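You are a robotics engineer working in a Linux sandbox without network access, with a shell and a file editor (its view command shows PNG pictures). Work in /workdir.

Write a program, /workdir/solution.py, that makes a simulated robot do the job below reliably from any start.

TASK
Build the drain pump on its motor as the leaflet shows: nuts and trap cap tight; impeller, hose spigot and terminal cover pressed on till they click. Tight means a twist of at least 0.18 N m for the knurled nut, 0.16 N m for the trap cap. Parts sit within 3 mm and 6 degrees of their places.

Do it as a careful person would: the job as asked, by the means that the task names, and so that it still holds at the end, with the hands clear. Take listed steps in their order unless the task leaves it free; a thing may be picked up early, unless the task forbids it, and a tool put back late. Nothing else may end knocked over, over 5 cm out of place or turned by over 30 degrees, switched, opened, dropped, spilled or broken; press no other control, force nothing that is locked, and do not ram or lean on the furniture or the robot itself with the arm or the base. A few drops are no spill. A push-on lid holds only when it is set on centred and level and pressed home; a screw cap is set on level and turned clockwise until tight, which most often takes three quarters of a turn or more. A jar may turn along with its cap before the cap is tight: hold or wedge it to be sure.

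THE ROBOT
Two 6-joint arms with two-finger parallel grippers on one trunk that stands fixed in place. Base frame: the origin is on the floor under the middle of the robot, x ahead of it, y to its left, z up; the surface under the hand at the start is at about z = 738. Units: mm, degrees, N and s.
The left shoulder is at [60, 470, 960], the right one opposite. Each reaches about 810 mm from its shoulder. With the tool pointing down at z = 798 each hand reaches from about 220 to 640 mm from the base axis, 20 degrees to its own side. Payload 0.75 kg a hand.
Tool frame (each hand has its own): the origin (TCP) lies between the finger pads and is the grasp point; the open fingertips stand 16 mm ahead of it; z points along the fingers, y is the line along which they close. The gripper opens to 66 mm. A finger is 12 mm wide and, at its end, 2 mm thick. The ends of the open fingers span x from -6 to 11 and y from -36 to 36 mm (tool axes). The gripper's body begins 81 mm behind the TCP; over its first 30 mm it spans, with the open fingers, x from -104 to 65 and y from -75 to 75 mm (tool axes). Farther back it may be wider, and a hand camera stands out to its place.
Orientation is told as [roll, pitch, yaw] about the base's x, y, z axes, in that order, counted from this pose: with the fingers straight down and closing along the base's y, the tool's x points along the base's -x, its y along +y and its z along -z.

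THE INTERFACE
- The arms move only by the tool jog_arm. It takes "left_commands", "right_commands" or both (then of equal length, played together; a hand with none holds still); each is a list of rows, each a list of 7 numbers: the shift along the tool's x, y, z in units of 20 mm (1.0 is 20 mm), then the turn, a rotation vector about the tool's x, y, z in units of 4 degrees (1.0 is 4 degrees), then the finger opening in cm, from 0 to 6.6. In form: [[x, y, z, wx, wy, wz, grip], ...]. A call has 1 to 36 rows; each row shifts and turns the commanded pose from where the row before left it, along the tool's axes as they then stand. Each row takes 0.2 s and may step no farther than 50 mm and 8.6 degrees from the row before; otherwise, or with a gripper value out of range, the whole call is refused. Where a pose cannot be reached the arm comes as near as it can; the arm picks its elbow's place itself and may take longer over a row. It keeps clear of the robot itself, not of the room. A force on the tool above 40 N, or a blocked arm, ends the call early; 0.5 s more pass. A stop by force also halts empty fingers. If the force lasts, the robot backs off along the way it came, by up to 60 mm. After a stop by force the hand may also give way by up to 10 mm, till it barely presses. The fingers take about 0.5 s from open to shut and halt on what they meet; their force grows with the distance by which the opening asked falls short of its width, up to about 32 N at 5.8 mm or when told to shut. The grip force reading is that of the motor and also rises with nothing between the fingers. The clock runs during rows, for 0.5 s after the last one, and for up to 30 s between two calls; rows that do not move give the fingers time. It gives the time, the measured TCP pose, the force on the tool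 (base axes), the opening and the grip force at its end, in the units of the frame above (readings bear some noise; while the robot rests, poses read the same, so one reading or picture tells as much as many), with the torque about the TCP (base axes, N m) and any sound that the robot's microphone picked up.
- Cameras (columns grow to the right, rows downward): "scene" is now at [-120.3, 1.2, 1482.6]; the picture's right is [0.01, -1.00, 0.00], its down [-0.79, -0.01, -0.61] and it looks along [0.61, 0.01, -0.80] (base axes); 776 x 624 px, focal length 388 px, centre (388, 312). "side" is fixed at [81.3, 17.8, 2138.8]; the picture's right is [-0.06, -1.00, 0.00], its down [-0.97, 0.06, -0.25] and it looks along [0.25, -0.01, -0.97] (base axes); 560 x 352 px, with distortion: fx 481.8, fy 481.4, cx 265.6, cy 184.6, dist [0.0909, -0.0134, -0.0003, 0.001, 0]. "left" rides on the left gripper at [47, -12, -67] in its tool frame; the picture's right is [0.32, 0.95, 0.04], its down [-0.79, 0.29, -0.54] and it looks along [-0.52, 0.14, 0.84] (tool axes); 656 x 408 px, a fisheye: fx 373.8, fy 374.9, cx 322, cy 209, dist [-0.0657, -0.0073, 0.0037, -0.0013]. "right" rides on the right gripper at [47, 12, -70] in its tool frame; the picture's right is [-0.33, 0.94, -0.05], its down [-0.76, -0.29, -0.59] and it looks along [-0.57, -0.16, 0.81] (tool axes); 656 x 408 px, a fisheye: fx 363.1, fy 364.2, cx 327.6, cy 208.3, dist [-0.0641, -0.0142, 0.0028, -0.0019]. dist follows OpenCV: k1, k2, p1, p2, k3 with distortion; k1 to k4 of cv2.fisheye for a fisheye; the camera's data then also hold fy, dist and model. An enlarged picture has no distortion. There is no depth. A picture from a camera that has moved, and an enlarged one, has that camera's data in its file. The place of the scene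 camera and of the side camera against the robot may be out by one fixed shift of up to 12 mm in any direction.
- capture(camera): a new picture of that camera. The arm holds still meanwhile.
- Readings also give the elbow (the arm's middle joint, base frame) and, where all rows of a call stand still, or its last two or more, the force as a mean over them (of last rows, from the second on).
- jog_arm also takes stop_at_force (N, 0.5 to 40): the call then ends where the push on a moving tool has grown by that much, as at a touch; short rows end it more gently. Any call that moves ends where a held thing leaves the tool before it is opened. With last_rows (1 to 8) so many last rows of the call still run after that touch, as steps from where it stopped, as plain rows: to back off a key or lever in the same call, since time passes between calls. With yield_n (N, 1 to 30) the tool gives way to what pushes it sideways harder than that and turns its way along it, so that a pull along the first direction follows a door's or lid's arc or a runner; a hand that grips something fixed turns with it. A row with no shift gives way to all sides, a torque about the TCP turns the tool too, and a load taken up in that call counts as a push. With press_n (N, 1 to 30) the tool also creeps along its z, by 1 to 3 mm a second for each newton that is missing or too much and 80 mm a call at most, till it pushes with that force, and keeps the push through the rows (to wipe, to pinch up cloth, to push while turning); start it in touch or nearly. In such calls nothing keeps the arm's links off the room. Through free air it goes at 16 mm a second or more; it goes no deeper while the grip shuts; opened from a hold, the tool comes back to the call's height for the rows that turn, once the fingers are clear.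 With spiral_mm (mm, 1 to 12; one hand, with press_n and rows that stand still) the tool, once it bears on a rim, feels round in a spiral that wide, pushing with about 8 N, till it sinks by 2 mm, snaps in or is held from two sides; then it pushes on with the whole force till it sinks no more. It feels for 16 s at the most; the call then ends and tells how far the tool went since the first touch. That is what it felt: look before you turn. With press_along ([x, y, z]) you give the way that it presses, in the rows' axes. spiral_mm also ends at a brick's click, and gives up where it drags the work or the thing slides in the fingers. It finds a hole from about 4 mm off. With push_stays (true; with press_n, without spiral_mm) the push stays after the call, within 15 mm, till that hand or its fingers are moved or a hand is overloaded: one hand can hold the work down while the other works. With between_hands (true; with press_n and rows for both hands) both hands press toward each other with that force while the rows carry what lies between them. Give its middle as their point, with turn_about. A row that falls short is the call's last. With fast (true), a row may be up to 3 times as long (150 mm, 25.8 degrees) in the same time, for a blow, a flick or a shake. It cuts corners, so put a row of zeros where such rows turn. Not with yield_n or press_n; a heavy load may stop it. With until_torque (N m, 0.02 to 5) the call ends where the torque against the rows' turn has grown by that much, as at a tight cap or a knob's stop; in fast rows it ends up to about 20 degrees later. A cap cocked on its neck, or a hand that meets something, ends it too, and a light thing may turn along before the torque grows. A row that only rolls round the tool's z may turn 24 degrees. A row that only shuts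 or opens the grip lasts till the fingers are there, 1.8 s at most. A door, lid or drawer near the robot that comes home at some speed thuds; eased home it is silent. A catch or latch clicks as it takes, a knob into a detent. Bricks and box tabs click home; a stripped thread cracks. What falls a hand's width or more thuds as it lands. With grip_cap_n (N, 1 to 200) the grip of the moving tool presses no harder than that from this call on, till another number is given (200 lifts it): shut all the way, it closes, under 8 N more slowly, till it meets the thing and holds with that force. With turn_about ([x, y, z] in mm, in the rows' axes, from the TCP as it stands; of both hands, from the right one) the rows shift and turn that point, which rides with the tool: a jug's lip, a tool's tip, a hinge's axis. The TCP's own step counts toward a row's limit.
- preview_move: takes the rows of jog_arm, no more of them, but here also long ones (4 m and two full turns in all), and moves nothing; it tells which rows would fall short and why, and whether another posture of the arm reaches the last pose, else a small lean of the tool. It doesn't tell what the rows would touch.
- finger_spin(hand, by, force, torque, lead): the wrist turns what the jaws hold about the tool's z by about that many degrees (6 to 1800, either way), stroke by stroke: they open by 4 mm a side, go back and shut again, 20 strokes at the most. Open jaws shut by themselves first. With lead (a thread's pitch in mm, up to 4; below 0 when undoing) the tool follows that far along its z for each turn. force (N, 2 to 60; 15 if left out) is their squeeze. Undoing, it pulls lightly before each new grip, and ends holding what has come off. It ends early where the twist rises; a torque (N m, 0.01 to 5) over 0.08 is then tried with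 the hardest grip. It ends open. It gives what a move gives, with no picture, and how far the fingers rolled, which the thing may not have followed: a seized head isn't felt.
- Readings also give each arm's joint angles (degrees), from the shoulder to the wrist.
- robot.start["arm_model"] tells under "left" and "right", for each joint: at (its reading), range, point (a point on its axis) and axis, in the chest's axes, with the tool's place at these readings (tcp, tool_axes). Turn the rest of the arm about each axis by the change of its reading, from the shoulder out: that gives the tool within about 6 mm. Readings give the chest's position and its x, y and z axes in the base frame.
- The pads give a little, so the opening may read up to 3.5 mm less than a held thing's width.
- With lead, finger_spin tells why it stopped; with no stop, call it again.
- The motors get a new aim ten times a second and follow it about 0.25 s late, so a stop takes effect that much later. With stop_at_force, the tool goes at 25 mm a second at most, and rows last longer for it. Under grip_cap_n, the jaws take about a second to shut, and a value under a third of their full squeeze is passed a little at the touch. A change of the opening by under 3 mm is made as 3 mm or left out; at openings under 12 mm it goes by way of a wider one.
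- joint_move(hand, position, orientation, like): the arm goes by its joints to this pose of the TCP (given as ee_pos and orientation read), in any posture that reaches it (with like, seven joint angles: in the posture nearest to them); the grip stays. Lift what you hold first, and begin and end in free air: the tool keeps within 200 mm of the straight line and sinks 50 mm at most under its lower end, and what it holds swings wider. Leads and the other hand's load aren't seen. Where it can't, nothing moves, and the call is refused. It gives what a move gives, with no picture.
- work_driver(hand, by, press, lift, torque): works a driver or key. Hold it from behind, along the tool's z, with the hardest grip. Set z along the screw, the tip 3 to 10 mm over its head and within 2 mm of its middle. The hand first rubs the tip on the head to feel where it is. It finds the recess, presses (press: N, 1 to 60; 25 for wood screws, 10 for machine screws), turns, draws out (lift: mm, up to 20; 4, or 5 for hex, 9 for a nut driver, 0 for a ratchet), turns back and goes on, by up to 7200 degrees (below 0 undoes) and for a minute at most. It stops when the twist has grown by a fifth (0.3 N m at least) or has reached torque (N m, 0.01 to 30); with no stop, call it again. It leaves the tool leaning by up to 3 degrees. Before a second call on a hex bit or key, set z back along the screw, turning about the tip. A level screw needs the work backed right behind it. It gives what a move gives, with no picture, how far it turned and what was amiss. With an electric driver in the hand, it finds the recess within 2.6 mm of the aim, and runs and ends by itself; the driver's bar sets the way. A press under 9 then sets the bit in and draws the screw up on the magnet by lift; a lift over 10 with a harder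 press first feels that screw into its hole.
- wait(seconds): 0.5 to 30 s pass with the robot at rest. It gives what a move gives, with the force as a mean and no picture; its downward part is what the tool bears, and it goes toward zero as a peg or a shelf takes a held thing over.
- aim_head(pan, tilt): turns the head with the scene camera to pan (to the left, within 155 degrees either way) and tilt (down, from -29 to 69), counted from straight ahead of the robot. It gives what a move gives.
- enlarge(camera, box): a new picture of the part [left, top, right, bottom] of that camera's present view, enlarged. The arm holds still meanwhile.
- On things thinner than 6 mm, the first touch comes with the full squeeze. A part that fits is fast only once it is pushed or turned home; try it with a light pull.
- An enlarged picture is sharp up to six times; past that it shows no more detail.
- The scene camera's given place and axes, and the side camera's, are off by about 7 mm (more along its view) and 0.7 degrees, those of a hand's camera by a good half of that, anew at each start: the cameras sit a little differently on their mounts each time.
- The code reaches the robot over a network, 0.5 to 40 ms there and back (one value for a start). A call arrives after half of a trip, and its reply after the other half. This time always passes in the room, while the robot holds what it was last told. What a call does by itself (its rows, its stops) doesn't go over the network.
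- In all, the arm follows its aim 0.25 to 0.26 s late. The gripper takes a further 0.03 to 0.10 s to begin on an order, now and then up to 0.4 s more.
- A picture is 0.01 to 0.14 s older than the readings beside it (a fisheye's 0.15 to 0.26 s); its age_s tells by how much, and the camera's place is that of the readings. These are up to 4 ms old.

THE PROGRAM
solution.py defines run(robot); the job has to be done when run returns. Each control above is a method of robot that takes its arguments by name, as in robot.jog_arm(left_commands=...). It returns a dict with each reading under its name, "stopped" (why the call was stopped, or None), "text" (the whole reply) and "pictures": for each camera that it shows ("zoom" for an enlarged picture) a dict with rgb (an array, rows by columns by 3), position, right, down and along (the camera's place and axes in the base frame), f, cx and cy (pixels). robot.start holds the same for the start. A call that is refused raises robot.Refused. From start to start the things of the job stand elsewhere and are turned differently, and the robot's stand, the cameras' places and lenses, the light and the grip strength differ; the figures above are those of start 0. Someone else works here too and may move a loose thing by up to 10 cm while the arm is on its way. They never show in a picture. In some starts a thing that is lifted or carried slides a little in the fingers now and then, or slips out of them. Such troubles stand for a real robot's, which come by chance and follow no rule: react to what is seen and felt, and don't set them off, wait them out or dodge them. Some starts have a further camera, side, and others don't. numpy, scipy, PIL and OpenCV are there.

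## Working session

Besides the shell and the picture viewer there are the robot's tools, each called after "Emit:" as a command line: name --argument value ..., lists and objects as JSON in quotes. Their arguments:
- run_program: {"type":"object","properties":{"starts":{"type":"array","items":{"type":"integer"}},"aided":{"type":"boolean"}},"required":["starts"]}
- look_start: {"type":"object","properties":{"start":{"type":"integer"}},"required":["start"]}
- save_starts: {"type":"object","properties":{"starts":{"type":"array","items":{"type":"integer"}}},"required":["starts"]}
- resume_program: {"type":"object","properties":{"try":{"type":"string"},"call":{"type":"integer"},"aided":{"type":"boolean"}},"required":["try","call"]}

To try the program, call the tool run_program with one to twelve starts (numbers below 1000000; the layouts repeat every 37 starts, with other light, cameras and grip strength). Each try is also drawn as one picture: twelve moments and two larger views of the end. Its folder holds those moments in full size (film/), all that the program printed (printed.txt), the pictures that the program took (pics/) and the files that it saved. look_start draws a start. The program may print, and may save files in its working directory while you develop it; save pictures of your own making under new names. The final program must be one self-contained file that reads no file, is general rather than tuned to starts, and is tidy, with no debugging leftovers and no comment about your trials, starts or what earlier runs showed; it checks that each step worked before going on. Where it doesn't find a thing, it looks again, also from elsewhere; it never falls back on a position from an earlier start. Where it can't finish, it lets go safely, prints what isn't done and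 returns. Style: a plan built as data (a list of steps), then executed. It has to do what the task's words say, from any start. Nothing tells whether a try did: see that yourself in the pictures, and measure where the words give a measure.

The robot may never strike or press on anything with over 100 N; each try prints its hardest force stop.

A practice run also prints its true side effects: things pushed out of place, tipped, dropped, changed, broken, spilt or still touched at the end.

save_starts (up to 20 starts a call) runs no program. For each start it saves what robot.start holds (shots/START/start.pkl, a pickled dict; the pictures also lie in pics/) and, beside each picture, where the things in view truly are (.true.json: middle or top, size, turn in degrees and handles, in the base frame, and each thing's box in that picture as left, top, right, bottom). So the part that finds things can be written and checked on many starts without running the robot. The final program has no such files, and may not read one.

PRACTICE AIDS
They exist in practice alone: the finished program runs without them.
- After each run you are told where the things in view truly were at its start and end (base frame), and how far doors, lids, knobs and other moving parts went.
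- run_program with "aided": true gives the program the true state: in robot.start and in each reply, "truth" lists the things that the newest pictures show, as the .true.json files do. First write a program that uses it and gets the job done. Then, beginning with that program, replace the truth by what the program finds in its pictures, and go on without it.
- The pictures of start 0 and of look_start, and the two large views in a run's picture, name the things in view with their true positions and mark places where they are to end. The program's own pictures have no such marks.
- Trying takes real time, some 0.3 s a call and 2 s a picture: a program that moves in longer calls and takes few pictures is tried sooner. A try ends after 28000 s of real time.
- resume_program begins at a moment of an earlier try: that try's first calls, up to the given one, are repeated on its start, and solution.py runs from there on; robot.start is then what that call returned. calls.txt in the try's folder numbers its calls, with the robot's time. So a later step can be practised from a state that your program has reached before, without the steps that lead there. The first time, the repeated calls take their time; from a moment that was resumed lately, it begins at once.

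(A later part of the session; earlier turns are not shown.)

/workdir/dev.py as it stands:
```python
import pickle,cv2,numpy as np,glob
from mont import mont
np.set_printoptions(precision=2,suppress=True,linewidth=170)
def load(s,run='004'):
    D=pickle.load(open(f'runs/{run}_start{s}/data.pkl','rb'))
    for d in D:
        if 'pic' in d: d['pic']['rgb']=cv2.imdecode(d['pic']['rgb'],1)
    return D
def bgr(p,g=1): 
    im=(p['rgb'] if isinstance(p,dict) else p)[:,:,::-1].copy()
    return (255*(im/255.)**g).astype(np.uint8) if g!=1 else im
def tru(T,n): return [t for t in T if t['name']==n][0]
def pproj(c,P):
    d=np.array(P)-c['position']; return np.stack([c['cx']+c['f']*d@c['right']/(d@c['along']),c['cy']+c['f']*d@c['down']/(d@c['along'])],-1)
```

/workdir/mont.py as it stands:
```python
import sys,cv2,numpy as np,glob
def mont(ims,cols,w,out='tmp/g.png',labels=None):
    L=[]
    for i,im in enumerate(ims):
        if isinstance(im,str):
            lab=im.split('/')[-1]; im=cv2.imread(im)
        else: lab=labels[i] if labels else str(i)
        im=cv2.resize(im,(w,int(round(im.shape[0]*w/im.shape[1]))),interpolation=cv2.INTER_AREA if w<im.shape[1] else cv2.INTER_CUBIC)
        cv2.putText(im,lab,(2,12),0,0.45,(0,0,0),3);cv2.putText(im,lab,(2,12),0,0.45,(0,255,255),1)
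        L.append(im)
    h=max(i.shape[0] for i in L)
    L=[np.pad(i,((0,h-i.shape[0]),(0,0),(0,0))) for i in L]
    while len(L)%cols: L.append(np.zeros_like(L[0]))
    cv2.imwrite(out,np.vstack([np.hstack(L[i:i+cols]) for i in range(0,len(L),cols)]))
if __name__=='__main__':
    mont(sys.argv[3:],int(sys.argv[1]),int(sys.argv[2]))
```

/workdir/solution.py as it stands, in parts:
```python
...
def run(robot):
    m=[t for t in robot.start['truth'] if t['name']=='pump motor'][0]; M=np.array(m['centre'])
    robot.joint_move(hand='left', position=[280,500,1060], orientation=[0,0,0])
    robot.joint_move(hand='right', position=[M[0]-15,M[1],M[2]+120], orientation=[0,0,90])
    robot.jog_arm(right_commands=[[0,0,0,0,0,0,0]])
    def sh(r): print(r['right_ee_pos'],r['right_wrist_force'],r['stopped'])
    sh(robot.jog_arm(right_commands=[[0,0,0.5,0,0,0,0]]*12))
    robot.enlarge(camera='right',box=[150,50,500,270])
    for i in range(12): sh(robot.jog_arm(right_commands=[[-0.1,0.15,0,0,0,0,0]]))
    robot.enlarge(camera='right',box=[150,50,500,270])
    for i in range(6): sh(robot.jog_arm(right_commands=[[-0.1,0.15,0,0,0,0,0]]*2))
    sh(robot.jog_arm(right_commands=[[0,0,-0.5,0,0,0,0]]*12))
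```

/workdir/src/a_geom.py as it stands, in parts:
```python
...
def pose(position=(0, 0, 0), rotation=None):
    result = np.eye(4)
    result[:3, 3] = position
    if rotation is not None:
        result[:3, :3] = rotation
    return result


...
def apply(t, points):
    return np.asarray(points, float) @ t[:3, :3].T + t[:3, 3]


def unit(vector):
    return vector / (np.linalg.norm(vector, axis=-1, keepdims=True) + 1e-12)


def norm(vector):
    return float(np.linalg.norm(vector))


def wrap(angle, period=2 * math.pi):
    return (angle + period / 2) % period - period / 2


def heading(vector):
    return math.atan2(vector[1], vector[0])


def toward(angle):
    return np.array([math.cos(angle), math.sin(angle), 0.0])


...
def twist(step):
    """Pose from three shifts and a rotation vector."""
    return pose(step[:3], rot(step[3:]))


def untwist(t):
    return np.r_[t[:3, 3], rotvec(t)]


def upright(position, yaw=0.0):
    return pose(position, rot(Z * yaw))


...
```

```bash
cd /workdir && cat > src/b_vision.py <<'E'


# ---------------------------------------------------------------- solid models

class Model:
    """Turned solids (x, y, outline as (radius, height) pairs, counter-clockwise) and boxes
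    (x0, x1, y0, y1, z0, z1, yaw). Blockers are boxes that only hide what is behind them."""

    def __init__(self, lathes=(), boxes=(), blockers=()):
        cones = [(x, y, *a, *b) for x, y, outline in lathes for a, b in zip(outline, outline[1:])]
        cones = np.array(cones, float).reshape(-1, 6)
        flat = np.abs(cones[:, 3] - cones[:, 5]) < 1e-2
        self.discs, self.cones = cones[flat], cones[~flat]
        self.circles = list(dict.fromkeys((x, y, r, z) for x, y, outline in lathes for r, z in outline if r > 0))
        self.boxes = [np.array(box, float) for box in (*boxes, *blockers)]
        self.lines = []
        for box in boxes:
            corners = np.array(list(itertools.product(box[0:2], box[2:4], box[4:6]))) @ rot(Z * box[6]).T
            self.lines += [(corners[i], corners[i | bit]) for i in range(8) for bit in (1, 2, 4) if not i & bit]

    def edges(self, eye, step):
        """Points and directions along all creases and along the outlines seen from the eye."""
        points, tangents = [], []
        for x, y, r, z in self.circles:
            a = np.linspace(0, 2 * math.pi, max(10, int(6.28 * r / step + 0.37)), endpoint=False) + z
            points.append(np.c_[x + r * np.cos(a), y + r * np.sin(a), 0 * a + z])
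            tangents.append(np.c_[-np.sin(a), np.cos(a), 0 * a])
        lines = list(self.lines)
        for x, y, r0, z0, r1, z1 in self.cones:
            cosine = (r0 + (r1 - r0) * (eye[2] - z0) / (z1 - z0)) / (math.hypot(eye[0] - x, eye[1] - y) + 1e-9)
            if abs(cosine) < 0.97 and abs(z1 - z0) > 2.5:
                for sign in (-1, 1):
                    out = toward(heading(eye - (x, y, 0)) + sign * math.acos(cosine))
                    lines.append(((r0 + 0.01) * out + (x, y, z0), (r1 + 0.01) * out + (x, y, z1)))
        for a, b in lines:
            count = int(norm(b - a) / step + 0.37)
            points.append(a + np.outer((np.arange(count) + 0.5) / max(count, 1), b - a))
            tangents.append(np.tile(unit(b - a), (count, 1)))
        return np.vstack(points), np.vstack(tangents)

    def first_hit(self, eye, points):
        """Share of the way from the eye to each point at which the model is first met."""
        d = points - eye
        d[np.abs(d) < 1e-9] = 1e-9
        dx, dy, dz = d[:, :1], d[:, 1:2], d[:, 2:]
        best = np.full(len(d), np.inf)
        if len(self.discs):
            x, y, r0, z0, r1, _ = self.discs.T
            t = (z0 - eye[2]) / dz
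            rr = (eye[0] - x + t * dx) ** 2 + (eye[1] - y + t * dy) ** 2
            best = np.where((t > 0) & ((rr - r0 ** 2) * (rr - r1 ** 2) <= 0), t, np.inf).min(1)
        if len(self.cones):
            x, y, r0, z0, r1, z1 = self.cones.T
            k = (r1 - r0) / (z1 - z0)
            ex, ey, er = eye[0] - x, eye[1] - y, r0 + k * (eye[2] - z0)
            a = dx ** 2 + dy ** 2 - (k * dz) ** 2 + 1e-12
            b = ex * dx + ey * dy - er * k * dz
            gap = b * b - a * (ex ** 2 + ey ** 2 - er ** 2)
            root = np.sqrt(np.abs(gap))
            for t in ((-b - root) / a, (-b + root) / a):
                z = eye[2] + t * dz
                best = np.minimum(best, np.where((gap > 0) & (t > 0) & ((z - z0) * (z - z1) <= 0), t, np.inf).min(1))
        for box in self.boxes:
            r = rot(Z * box[6])
            way = d @ r + 1e-12
            low, high = (box[0:6:2] - eye @ r) / way, (box[1:6:2] - eye @ r) / way
            near, far = np.minimum(low, high).max(1), np.maximum(low, high).min(1)
            best = np.minimum(best, np.where((near < far) & (near > 0), near, np.inf))
        return best

    def hides(self, eye, points):
        return self.first_hit(eye, points) < 1 - 0.25 / np.linalg.norm(points - eye, axis=1)


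# ---------------------------------------------------------------- pictures and edge fitting

Fit = namedtuple("Fit", "pose information support count")


class View:
    """An undistorted picture. All poses in here are in the camera's frame."""
    BINS = 8

    def __init__(self, picture):
        self.rgb = picture["rgb"]
        self.f, self.centre = float(picture["f"]), np.array([picture["cx"], picture["cy"]], float) - 0.5
        u, _, vt = np.linalg.svd(np.c_[picture["right"], picture["down"], picture["along"]])
        self.told = pose(picture["position"], u @ vt)
        self.size = np.array(self.rgb.shape[1::-1])
        self.free = np.ones(self.rgb.shape[:2], np.uint8)
        tone = cv2.GaussianBlur(self.rgb.astype(np.float32), (0, 0), 0.8)
        self.tone = np.sqrt((tone + 6) / (np.percentile(tone[::8, ::8], 90) + 30))
        self._distances = None

    def project(self, points):
        return self.f * points[..., :2] / np.maximum(points[..., 2:], 1.0) + self.centre

    def ray(self, pixels):
        flat = (np.asarray(pixels, float) - self.centre) / self.f
        return np.concatenate([flat, np.ones_like(flat[..., :1])], -1)

    def shows(self, points):
        uv = self.project(points)
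        inside = (points[:, 2] > 5) & (uv > 3).all(1) & (uv < self.size - 4).all(1)
        uv = np.clip(uv, 0, self.size - 1).astype(int)
        return inside & (self.free[uv[:, 1], uv[:, 0]] > 0)

    def distances(self):
        """For each edge direction, the distance in pixels to the nearest clear edge, at half size."""
        if self._distances is None:
            half = cv2.resize(self.tone, None, fx=0.5, fy=0.5, interpolation=cv2.INTER_AREA)
            gx, gy = cv2.Sobel(half, -1, 1, 0), cv2.Sobel(half, -1, 0, 1)
            best = (gx ** 2 + gy ** 2).argmax(2)[..., None]
            gx, gy = (np.take_along_axis(g, best, 2)[..., 0] for g in (gx, gy))
            edge = cv2.Canny((gx * 1000).astype(np.int16), (gy * 1000).astype(np.int16), 170, 330, L2gradient=True) > 0
            angle = np.arctan2(gy, gx) / math.pi * self.BINS
            self._distances = 2 * np.stack([
                cv2.distanceTransform(np.uint8(~(edge & (np.abs(wrap(angle - k, self.BINS)) < 0.95))), cv2.DIST_L2, 3)
                for k in range(self.BINS)]).clip(0, 500)
        return self._distances

    def samples(self, model, where, others, spacing):
        """Visible edge points of the model: pixels, normals and the pixels' change with a twist."""
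        eye = inv(where)[:3, 3]
        points, tangents = model.edges(eye, spacing * norm(eye) / self.f)
        for test in [lambda p: ~self.shows(apply(where, p)), lambda p: model.hides(eye, p)] + [
                lambda p, m=m, t=inv(t): m.hides(t[:3, 3], apply(t @ where, p)) for m, t in others]:
            keep = ~test(points)
            points, tangents = points[keep], tangents[keep]
        seen = apply(where, points)
        uv = self.project(seen)
        along = unit(self.project(seen + 0.01 * tangents @ where[:3, :3].T) - uv)
        moves = [np.tile(axis, (len(points), 1)) for axis in (X, Y, Z)] + [np.cross(axis, points) for axis in (X, Y, Z)]
        moves = np.stack(moves, 1) @ where[:3, :3].T
        change = (self.project(seen[:, None] + 1e-4 * moves) - uv[:, None]) * 1e4
        return uv, np.c_[-along[:, 1], along[:, 0]], change

    def edges_across(self, uv, normals, reach, count=4):
        """The strongest edges along each normal: their offsets and weights."""
        steps = np.arange(-reach - 2, reach + 3, dtype=np.float32)
        along = np.c_[normals[:, 1], -normals[:, 0]]
        strips = [cv2.remap(self.tone, ((uv + k * along)[:, None] + steps[None, :, None] * normals[:, None]).astype(np.float32),
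                            None, cv2.INTER_LINEAR, borderMode=cv2.BORDER_REPLICATE) for k in (-2.5, -1, 1, 2.5)]
        mean = sum(strips) / 4
        slope = np.linalg.norm(mean[:, 2:] - mean[:, :-2], axis=2)
        slant = np.linalg.norm(strips[2] - strips[1], axis=2)[:, 2:-2]
        left, mid, right = slope[:, :-2], slope[:, 1:-1], slope[:, 2:]
        strength = np.where((mid > left) & (mid >= right) & (slant < 0.5 * mid + 0.01) & (mid > 0.03), mid, 0)
        offsets = steps[2:-2] + np.clip(0.5 * (left - right) / (left - 2 * mid + right - 1e-9), -0.5, 0.5)
        top = np.argsort(-strength, 1)[:, :count]
        strength = np.take_along_axis(strength, top, 1)
        return np.take_along_axis(offsets, top, 1), strength ** 2 / (strength ** 2 + 0.12 ** 2)

    def search(self, model, where, spread, others=(), tries=2500):
        """Likely poses round `where`; the columns of spread are twists of one standard deviation."""
        uv, normals, change = self.samples(model, where, others, 7)
        if len(uv) < 12:
            return where
        random = np.random.default_rng(0)
        some = random.permutation(len(uv))[:220]
        uv, normals = uv[some], normals[some]
        change = np.einsum("nkc,kj->jnc", change[some], spread).reshape(spread.shape[1], -1)
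        bins = np.round(np.arctan2(normals[:, 1], normals[:, 0]) / math.pi * self.BINS).astype(int) % self.BINS
        maps = self.distances()
        axes, gains, _ = np.linalg.svd(change / math.sqrt(len(uv)), full_matrices=False)
        crowd = random.normal(size=(tries, len(gains))) * 1.2
        crowd[0] = 0
        width = max(gains[0] * 0.3, 3.0)
        while True:
            at = ((uv.ravel() + crowd @ change) * 0.5 + 0.25).astype(np.int32)
            gap = maps[bins, at[:, 1::2].clip(0, maps.shape[1] - 1), at[:, 0::2].clip(0, maps.shape[2] - 1)]
            score = (1 / (1 + (gap / np.float32(width)) ** 2)).mean(1) - 0.002 * (crowd ** 2).sum(1)
            best = crowd[np.argsort(-score)[:30]]
            if width < 2.5:
                return where @ twist(spread @ best[0])
            jitter = random.normal(size=(30, 25, len(gains))) * np.minimum(0.45 * width / (gains + 1e-9), 0.6)
            jitter[:, 0] = 0
            crowd = (best[:, None] + jitter @ axes.T).reshape(-1, len(gains))
            width *= 0.72

    def refine(self, model, where, spread, others=(), start=None, widths=(4.0, 2.0, 1.1)):
        """Least-squares fit of the model's edges to the picture's, with `where` and spread as the prior."""
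        state = np.zeros(spread.shape[1])
        if start is not None:
            state = np.linalg.lstsq(spread, untwist(inv(where) @ start), rcond=None)[0]
        for width in widths:
            uv, normals, change = self.samples(model, where @ twist(spread @ state), others, 3 + 1.5 * width)
            if len(uv) < 12:
                return Fit(where, np.zeros((6, 6)), 0.0, 0)
            offsets, strength = self.edges_across(uv, normals, int(3 * width + 1))
            full = np.einsum("nkc,nc->nk", change, normals)
            slope, step = full @ spread, np.zeros(len(state))
            trust = min(1.0, 60 / len(uv)) / (0.6 * width) ** 2
            for _ in range(6):
                miss = offsets - (slope @ step)[:, None]
                near = strength * np.exp(-0.5 * (miss / width) ** 2)
                weights = near / (near.sum(1, keepdims=True) + 0.25)
                weight = trust * weights.sum(1)
                step += np.linalg.solve(slope.T @ (slope * weight[:, None]) + np.eye(len(state)),
                                        trust * slope.T @ (weights * miss).sum(1) - state - step)
            state += step
        support = float(((np.abs(miss) < 1.6) * np.sqrt(strength)).max(1).mean())
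        return Fit(where @ twist(spread @ state), full.T @ (full * weight[:, None]), support, len(uv))

    def find(self, model, where, spread, others=()):
        """The better of the fits that begin at the expected pose and at the searched one."""
        starts = [None, self.search(model, where, spread, others)]
        return max((self.refine(model, where, spread, others, start) for start in starts), key=lambda fit: fit.support)


def spread_about(frame, shifts, turns):
    """Twists of a model that is uncertain by shifts (mm) along and turns (degrees) about the axes
    of `frame`, a pose in the model's own frame."""
    axes, origin = frame[:3, :3].T, frame[:3, 3]
    columns = [np.r_[axis * size, 0, 0, 0] for axis, size in zip(axes, np.broadcast_to(shifts, 3)) if size]
    columns += [np.r_[np.cross(origin, axis), axis] * size * DEG for axis, size in zip(axes, np.broadcast_to(turns, 3)) if size]
    return np.array(columns).T
E
cat >> dev.py <<'E'
import os
def src(*names):
    return '\n'.join(open(f).read() for f in sorted(glob.glob('/workdir/src/*.py')) if not names or os.path.basename(f)[0] in names)
def overlay(view,items,g=0.6,k=1,crop=None,others=()):
    im=bgr(view.rgb,g)
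    U=[view.samples(m,T,others,5/k)[0] for m,T in items]
    o=np.zeros(2)
    if crop and len(U[0]):
        lo=np.maximum(U[0].min(0)-crop,0).astype(int); hi=(U[0].max(0)+crop).astype(int); im=im[lo[1]:hi[1],lo[0]:hi[0]]; o=lo
    im=cv2.resize(im,None,fx=k,fy=k,interpolation=cv2.INTER_CUBIC)
    for uv,c in zip(U,[(0,255,0),(255,0,255),(0,255,255),(255,255,0)]*9):
        for p in (uv-o+0.5)*k-0.5: cv2.circle(im,(int(p[0]*16),int(p[1]*16)),12,c,-1,cv2.LINE_AA,4)
    return im
E
cat > dims.py <<'E'
from dev import *
exec(src('a','b'))
def motor(d):
    g=type('o',(),d)
    studs=[(0,g.sy0),(g.sx,g.sy),(-g.sx,g.sy)]
    L=[(0,0,[(g.br,2),(g.br,g.f0),(g.fr,g.f0),(g.fr,g.f1),(g.kr,g.f1),(g.kr,g.k1-g.kc),(g.kr-g.kc,g.k1),(g.wr+g.wc,g.k1),(g.wr,g.k1-g.wc),(g.wr,g.w0),(g.hr,g.w0),(g.hr,8),(0,8)])]
    L+=[(x,y,[(g.pr,g.pl),(g.pr,g.p1),(g.sr,g.p1),(g.sr,g.s1),(0,g.s1+1)]) for x,y in studs]
    B=[(-75,75,g.py-92.5,g.py+92.5,g.pl-0.01,g.pl,0),(-g.tx,g.tx,g.ty0,g.ty1,g.t0,g.t1,0),(-g.ux,g.ux,g.uy0,g.uy1,g.t1,g.u1,0),
       (-g.cx,g.cx,g.cy0,g.cy0+g.ct,g.c0,g.c1,0),(-g.cx,g.cx,g.cy1-g.ct,g.cy1,g.c0,g.c1,0),(g.vx0,g.vx1,g.vy-.3,g.vy+.3,g.u1,g.v1,0),(-g.vx1,-g.vx0,g.vy-.3,g.vy+.3,g.u1,g.v1,0)]
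    B+=[(30,math.hypot(x,y)+g.al,-g.aw,g.aw,g.f0+.3,g.f1-.3,math.atan2(y,x)) for x,y in studs]
    K=[(-40,40,g.cy0+1,g.cy1-1,5,g.c1-2,0),(-31,31,-40,12,12,33,0),(-28,28,g.cy0-4,g.cy0,12,33,0)]
    return Model(L,B,K)
MOTOR=dict(sy0=63.5,sx=49,sy=-31,br=22,f0=41,f1=47,fr=37,kr=24,kc=1,k1=52,wr=16,wc=1,w0=42,hr=11,pr=7,pl=2,p1=88,sr=3,s1=114,py=-10,tx=24,ty0=-76,ty1=-44,t0=46,t1=51,ux=14,uy0=-66,uy1=-54,u1=57,cx=43,cy0=-81,cy1=-37,ct=2,c0=2,c1=46,vx0=4,vx1=10,vy=-60,v1=66,al=7,aw=9)
def housing(d):
    g=type('o',(),d)
    studs=[(0,g.sy0),(g.sx,g.sy),(-g.sx,g.sy)]
    L=[(0,0,[(0,0),(g.r,0),(g.r,g.h-g.c),(g.r-g.c,g.h),(g.r2,g.h),(g.r2,g.h2),(g.r3,g.h2),(g.r3,g.h3-g.c3),(g.r3-g.c3,g.h3),(g.r4+g.c4,g.h3),(g.r4,g.h3-g.c4),(g.r4,g.h4),(0,g.h4)])]
    L+=[(x,y,[(g.hr,g.e0),(g.er,g.e0),(g.er,g.e1),(g.hr,g.e1),(g.hr,g.e0)]) for x,y in studs]
    L+=[(g.ox,g.oy,[(0,g.o0),(g.or1,g.o0),(g.or1,g.o1),(g.or2,g.o1),(g.or2,g.o2-g.oc),(g.or2-g.oc,g.o2),(g.or3+g.od,g.o2),(g.or3,g.o2-g.od),(g.or3,g.o3),(0,g.o3)])]
    B=[(30,math.hypot(x,y)-6,-g.aw,g.aw,g.e0+.3,g.e1-.3,math.atan2(y,x)) for x,y in studs]
    K=[(30,50,-8,8,g.o0+3,g.o1-6,math.atan2(g.oy,g.ox))]
    return Model(L,B,K)
HOUSING=dict(sy0=63.5,sx=49,sy=-31,r=35,h=50,c=2,r2=26,h2=64,r3=23,h3=76,c3=1.5,r4=18.5,c4=1,h4=48,hr=3.6,er=10,e0=41,e1=50,ox=52,oy=32,o0=14,o1=42,o2=55,or1=16,or2=12.5,oc=1,or3=9.2,od=0.8,o3=41,aw=5)
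def cam_model(view,T,s):
    W=inv(view.told)@T; W[:3,3]/=s; return W
def fit_dims(make,d,obs,spread,widths=(3,2,1.5,1.2,1.2),fixed=(),prior=2.0):
    keys=[k for k in d if k not in fixed]; d=dict(d)
    for width in widths:
        m0=make(d); ms=[make({**d,k:d[k]+1e-4}) for k in keys]
        H=np.eye(len(keys))/prior**2; b=np.zeros(len(keys))
        for o in obs:
            v=o['view']; f=v.refine(m0,o['W'],spread,widths=(width,)); o['W']=W=f.pose; o['fit']=f
            eye=inv(W)[:3,3]; step=4*norm(eye)/v.f
            P,Tn=m0.edges(eye,step); keep=v.shows(apply(W,P))&~m0.hides(eye,P)
            uv,n,ch=v.samples(m0,W,(),4)
            if len(uv)<12: continue
            Jd=[]
            for m in ms:
                P2=m.edges(eye,step)[0]
                Jd.append(((v.project(apply(W,P2[keep]))-uv)*n).sum(1)*1e4 if len(P2)==len(P) else np.zeros(len(uv)))
            Jd=np.array(Jd).T; Jp=np.einsum('nkc,nc->nk',ch,n)@spread
            off,st=v.edges_across(uv,n,int(3*width+1)); near=st*np.exp(-.5*(off/width)**2); w=near/(near.sum(1,keepdims=True)+.25)
            ww=w.sum(1); r=(w*off).sum(1)
            A=Jp.T@(Jp*ww[:,None])+np.eye(Jp.shape[1]); Bm=Jd.T@(Jp*ww[:,None])
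            H+=Jd.T@(Jd*ww[:,None])-Bm@np.linalg.solve(A,Bm.T); b+=Jd.T@r-Bm@np.linalg.solve(A,Jp.T@r)
        x=np.linalg.solve(H,b)*1.5
        for k,e in zip(keys,x): d[k]+=e
        print(width,'support',np.mean([o['fit'].support for o in obs]).round(3),'max step',abs(x).max().round(2))
    sd=np.sqrt(np.diag(np.linalg.inv(H)))
    print(', '.join(f'{k}={d[k]:.2f}'+('?' if e>.3 else '') for k,e in zip(keys,sd)))
    return d
E
cat > t1.py <<'E'
from dims import *
import time
m=motor(MOTOR); h=housing(HOUSING); ims=[]
for s in (0,3,4):
    D=load(s); t=tru(D[0]['truth'],'pump motor'); sc=t['size'][1]/185
    v=View([d for d in D if d['tag']=='pump motor'][0]['pic'])
    T=upright([*t['centre'][:2],t['foot_top_z'][0]],t['yaw']*DEG)@pose([0,10*sc,0])
    W=cam_model(v,T,sc); t0=time.time()
    f=v.find(m,W,spread_about(np.eye(4),10,1)); print(f.support,f.count,untwist(inv(W)@f.pose),time.time()-t0)
    ims.append(overlay(v,[(m,f.pose)],k=2,crop=10))
for s in (0,3,9):
    D=load(s); sc=tru(D[0]['truth'],'pump motor')['size'][1]/185; t=tru(D[0]['truth'],'pump housing')
    v=View([d for d in D if d['tag']=='pump housing'][0]['pic'])
    T=upright([*t['centre'][:2],t['foot_top_z'][0]],t['yaw']*DEG)@pose([-5*sc,-16*sc,0])
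    W=cam_model(v,T,sc); t0=time.time()
    f=v.find(h,W,spread_about(np.eye(4),10,1)); print(f.support,f.count,untwist(inv(W)@f.pose),time.time()-t0)
    ims.append(overlay(v,[(h,f.pose)],k=3,crop=10))
mont(ims,3,600)
E
python3 t1.py
```

```text
0.6321123242378235 2141 [ 4.12  0.24  7.53 -0.02  0.    0.01] 0.1423966884613037
0.3813522756099701 2276 [ -5.9  -11.65  20.04  -0.     0.01   0.01] 0.13950848579406738
0.45166370272636414 2349 [-8.38  2.24  7.22  0.01 -0.   -0.01] 0.1366279125213623
0.4012056291103363 1085 [11.5  -5.3  16.61 -0.    0.04 -0.04] 0.08591485023498535
0.3405880630016327 1256 [11.57 -0.96 11.66 -0.    0.   -0.  ] 0.08788824081420898
0.4284805357456207 856 [  5.68 -11.72  -6.87  -0.01  -0.    -0.02] 0.07213473320007324
```

View /workdir/tmp/g.png

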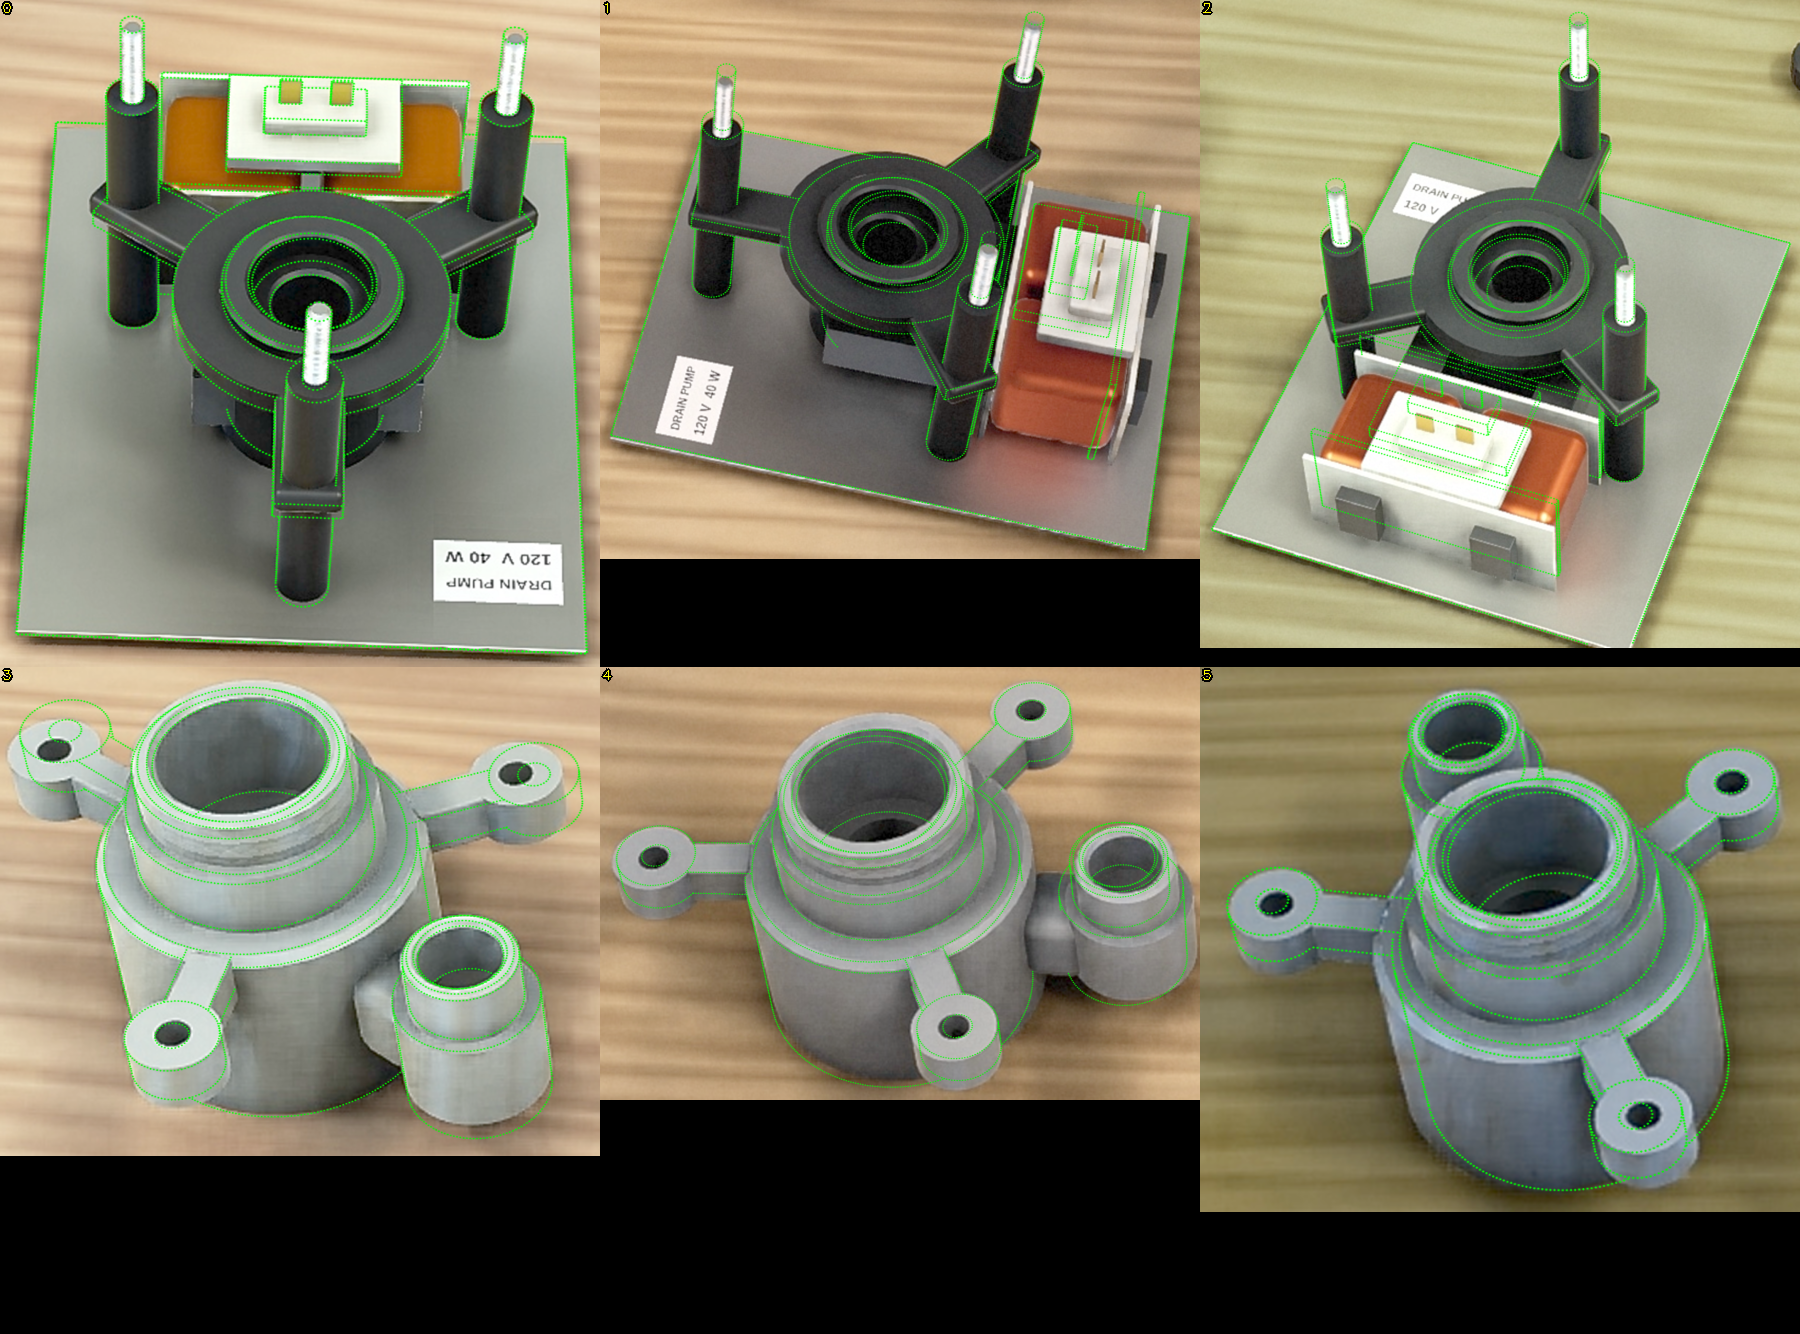

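```bash
cd /workdir && cat > t2.py <<'E'
from dims import *
MOTOR.update(sy0=62,sy=-32.5,py=-11.5,ty0=-85,ty1=-53,t0=40,t1=45,uy0=-75,uy1=-63,u1=51,cy0=-89,cy1=-41,c1=41,vy=-69,v1=60,pl=3,f0=42,f1=48,k1=53,w0=43)
obs=[];hob=[];Ds={}
m=motor(MOTOR)
for s in (0,1,2,3,4,5,7,9):
    Ds[s]=D=load(s); t=tru(D[0]['truth'],'pump motor'); sc=t['size'][1]/185
    v=View([d for d in D if d['tag']=='pump motor'][0]['pic'])
    T=upright([*t['centre'][:2],t['foot_top_z'][0]],t['yaw']*DEG)@pose([0,11*sc,0])
    f=v.find(m,cam_model(v,T,sc),spread_about(np.eye(4),10,1)); obs.append(dict(view=v,W=f.pose,T=T,sc=sc,s=s))
    D[:]=[d for d in D if d['tag'].endswith('zoom') or d['tag'] in('pump housing','scene')]
d=fit_dims(motor,MOTOR,obs,spread_about(np.eye(4),3,.3),widths=(4,4,3,3,2,2,1.5,1.2),prior=.5)
m=motor(d); hv=[]
for o in obs:
    for dd in [x for x in Ds[o['s']] if x['tag'].endswith('zoom')][::2]:
        v=View(dd['pic']); W=cam_model(v,o['T'],o['sc'])
        f=v.find(m,W,spread_about(inv(W)@pose([0,0,-80]),6,2.5))
        f=v.find(m,f.pose,spread_about(np.eye(4),3,1.5))
        print(round(f.support,2),end=' ')
        if f.support>.35: hv.append(dict(view=v,W=f.pose))
        v._distances=None
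d=fit_dims(motor,d,obs+hv,spread_about(np.eye(4),3,1),widths=(4,3,3,2,2,1.5,1.5,1.2,1.2),prior=.3)
pickle.dump(d,open('tmp/motor.pkl','wb')); m=motor(d)
mont([overlay(o['view'],[(m,o['W'])],k=2) for o in hv[3::12][:4]],2,850)
E
python3 t2.py
```

```text
4 support 0.574 max step 3.41
4 support 0.643 max step 2.05
3 support 0.667 max step 1.03
3 support 0.704 max step 0.75
2 support 0.719 max step 0.65
2 support 0.744 max step 0.37
1.5 support 0.763 max step 0.45
1.2 support 0.775 max step 0.66
sy0=60.02, sx=49.18, sy=-34.42, br=23.88, f0=43.95, f1=51.43, fr=36.91, kr=24.27, kc=-0.01, k1=54.47, wr=17.00, wc=-0.04, w0=39.87, hr=15.18, pr=6.71, pl=3.26, p1=87.57, sr=2.75, s1=112.50, py=-12.48, tx=24.23, ty0=-88.72, ty1=-55.94, t0=42.69, t1=43.45, ux=14.26, uy0=-79.33, uy1=-64.92, u1=48.75, cx=44.19, cy0=-88.47, cy1=-43.45, ct=-0.06, c0=2.00?, c1=41.58, vx0=4.06, vx1=9.92, vy=-71.92, v1=58.40, al=8.37, aw=8.45
0.7 0.72 0.68 0.74 0.72 0.71 0.68 0.65 0.65 0.65 0.64 0.58 0.67 0.74 0.71 0.68 0.66 0.71 0.69 0.7 0.7 0.73 0.7 0.69 0.71 0.67 0.72 0.65 0.65 0.65 0.66 0.74 0.7 0.77 0.71 0.78 0.75 0.78 0.77 0.77 0.77 4 support 0.708 max step 2.22
3 support 0.683 max step 0.57
3 support 0.691 max step 0.64
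2 support 0.702 max step 1.13
2 support 0.736 max step 0.42
1.5 support 0.739 max step 0.26
1.5 support 0.739 max step 0.16
1.2 support 0.74 max step 0.14
1.2 support 0.74 max step 0.17
sy0=60.08, sx=49.19, sy=-34.44, br=23.88, f0=44.51, f1=51.91, fr=36.98, kr=23.86, kc=-0.15, k1=54.61, wr=17.43, wc=0.01, w0=36.26, hr=16.95, pr=6.85, pl=3.84, p1=88.21, sr=3.00, s1=112.03, py=-12.49, tx=24.29, ty0=-90.27, ty1=-56.05, t0=43.37, t1=43.45, ux=14.20, uy0=-79.42, uy1=-64.96, u1=49.19, cx=43.90, cy0=-88.60, cy1=-43.51, ct=-0.03, c0=2.00, c1=42.03, vx0=3.96, vx1=10.04, vy=-72.24, v1=58.67, al=8.50, aw=8.48
```

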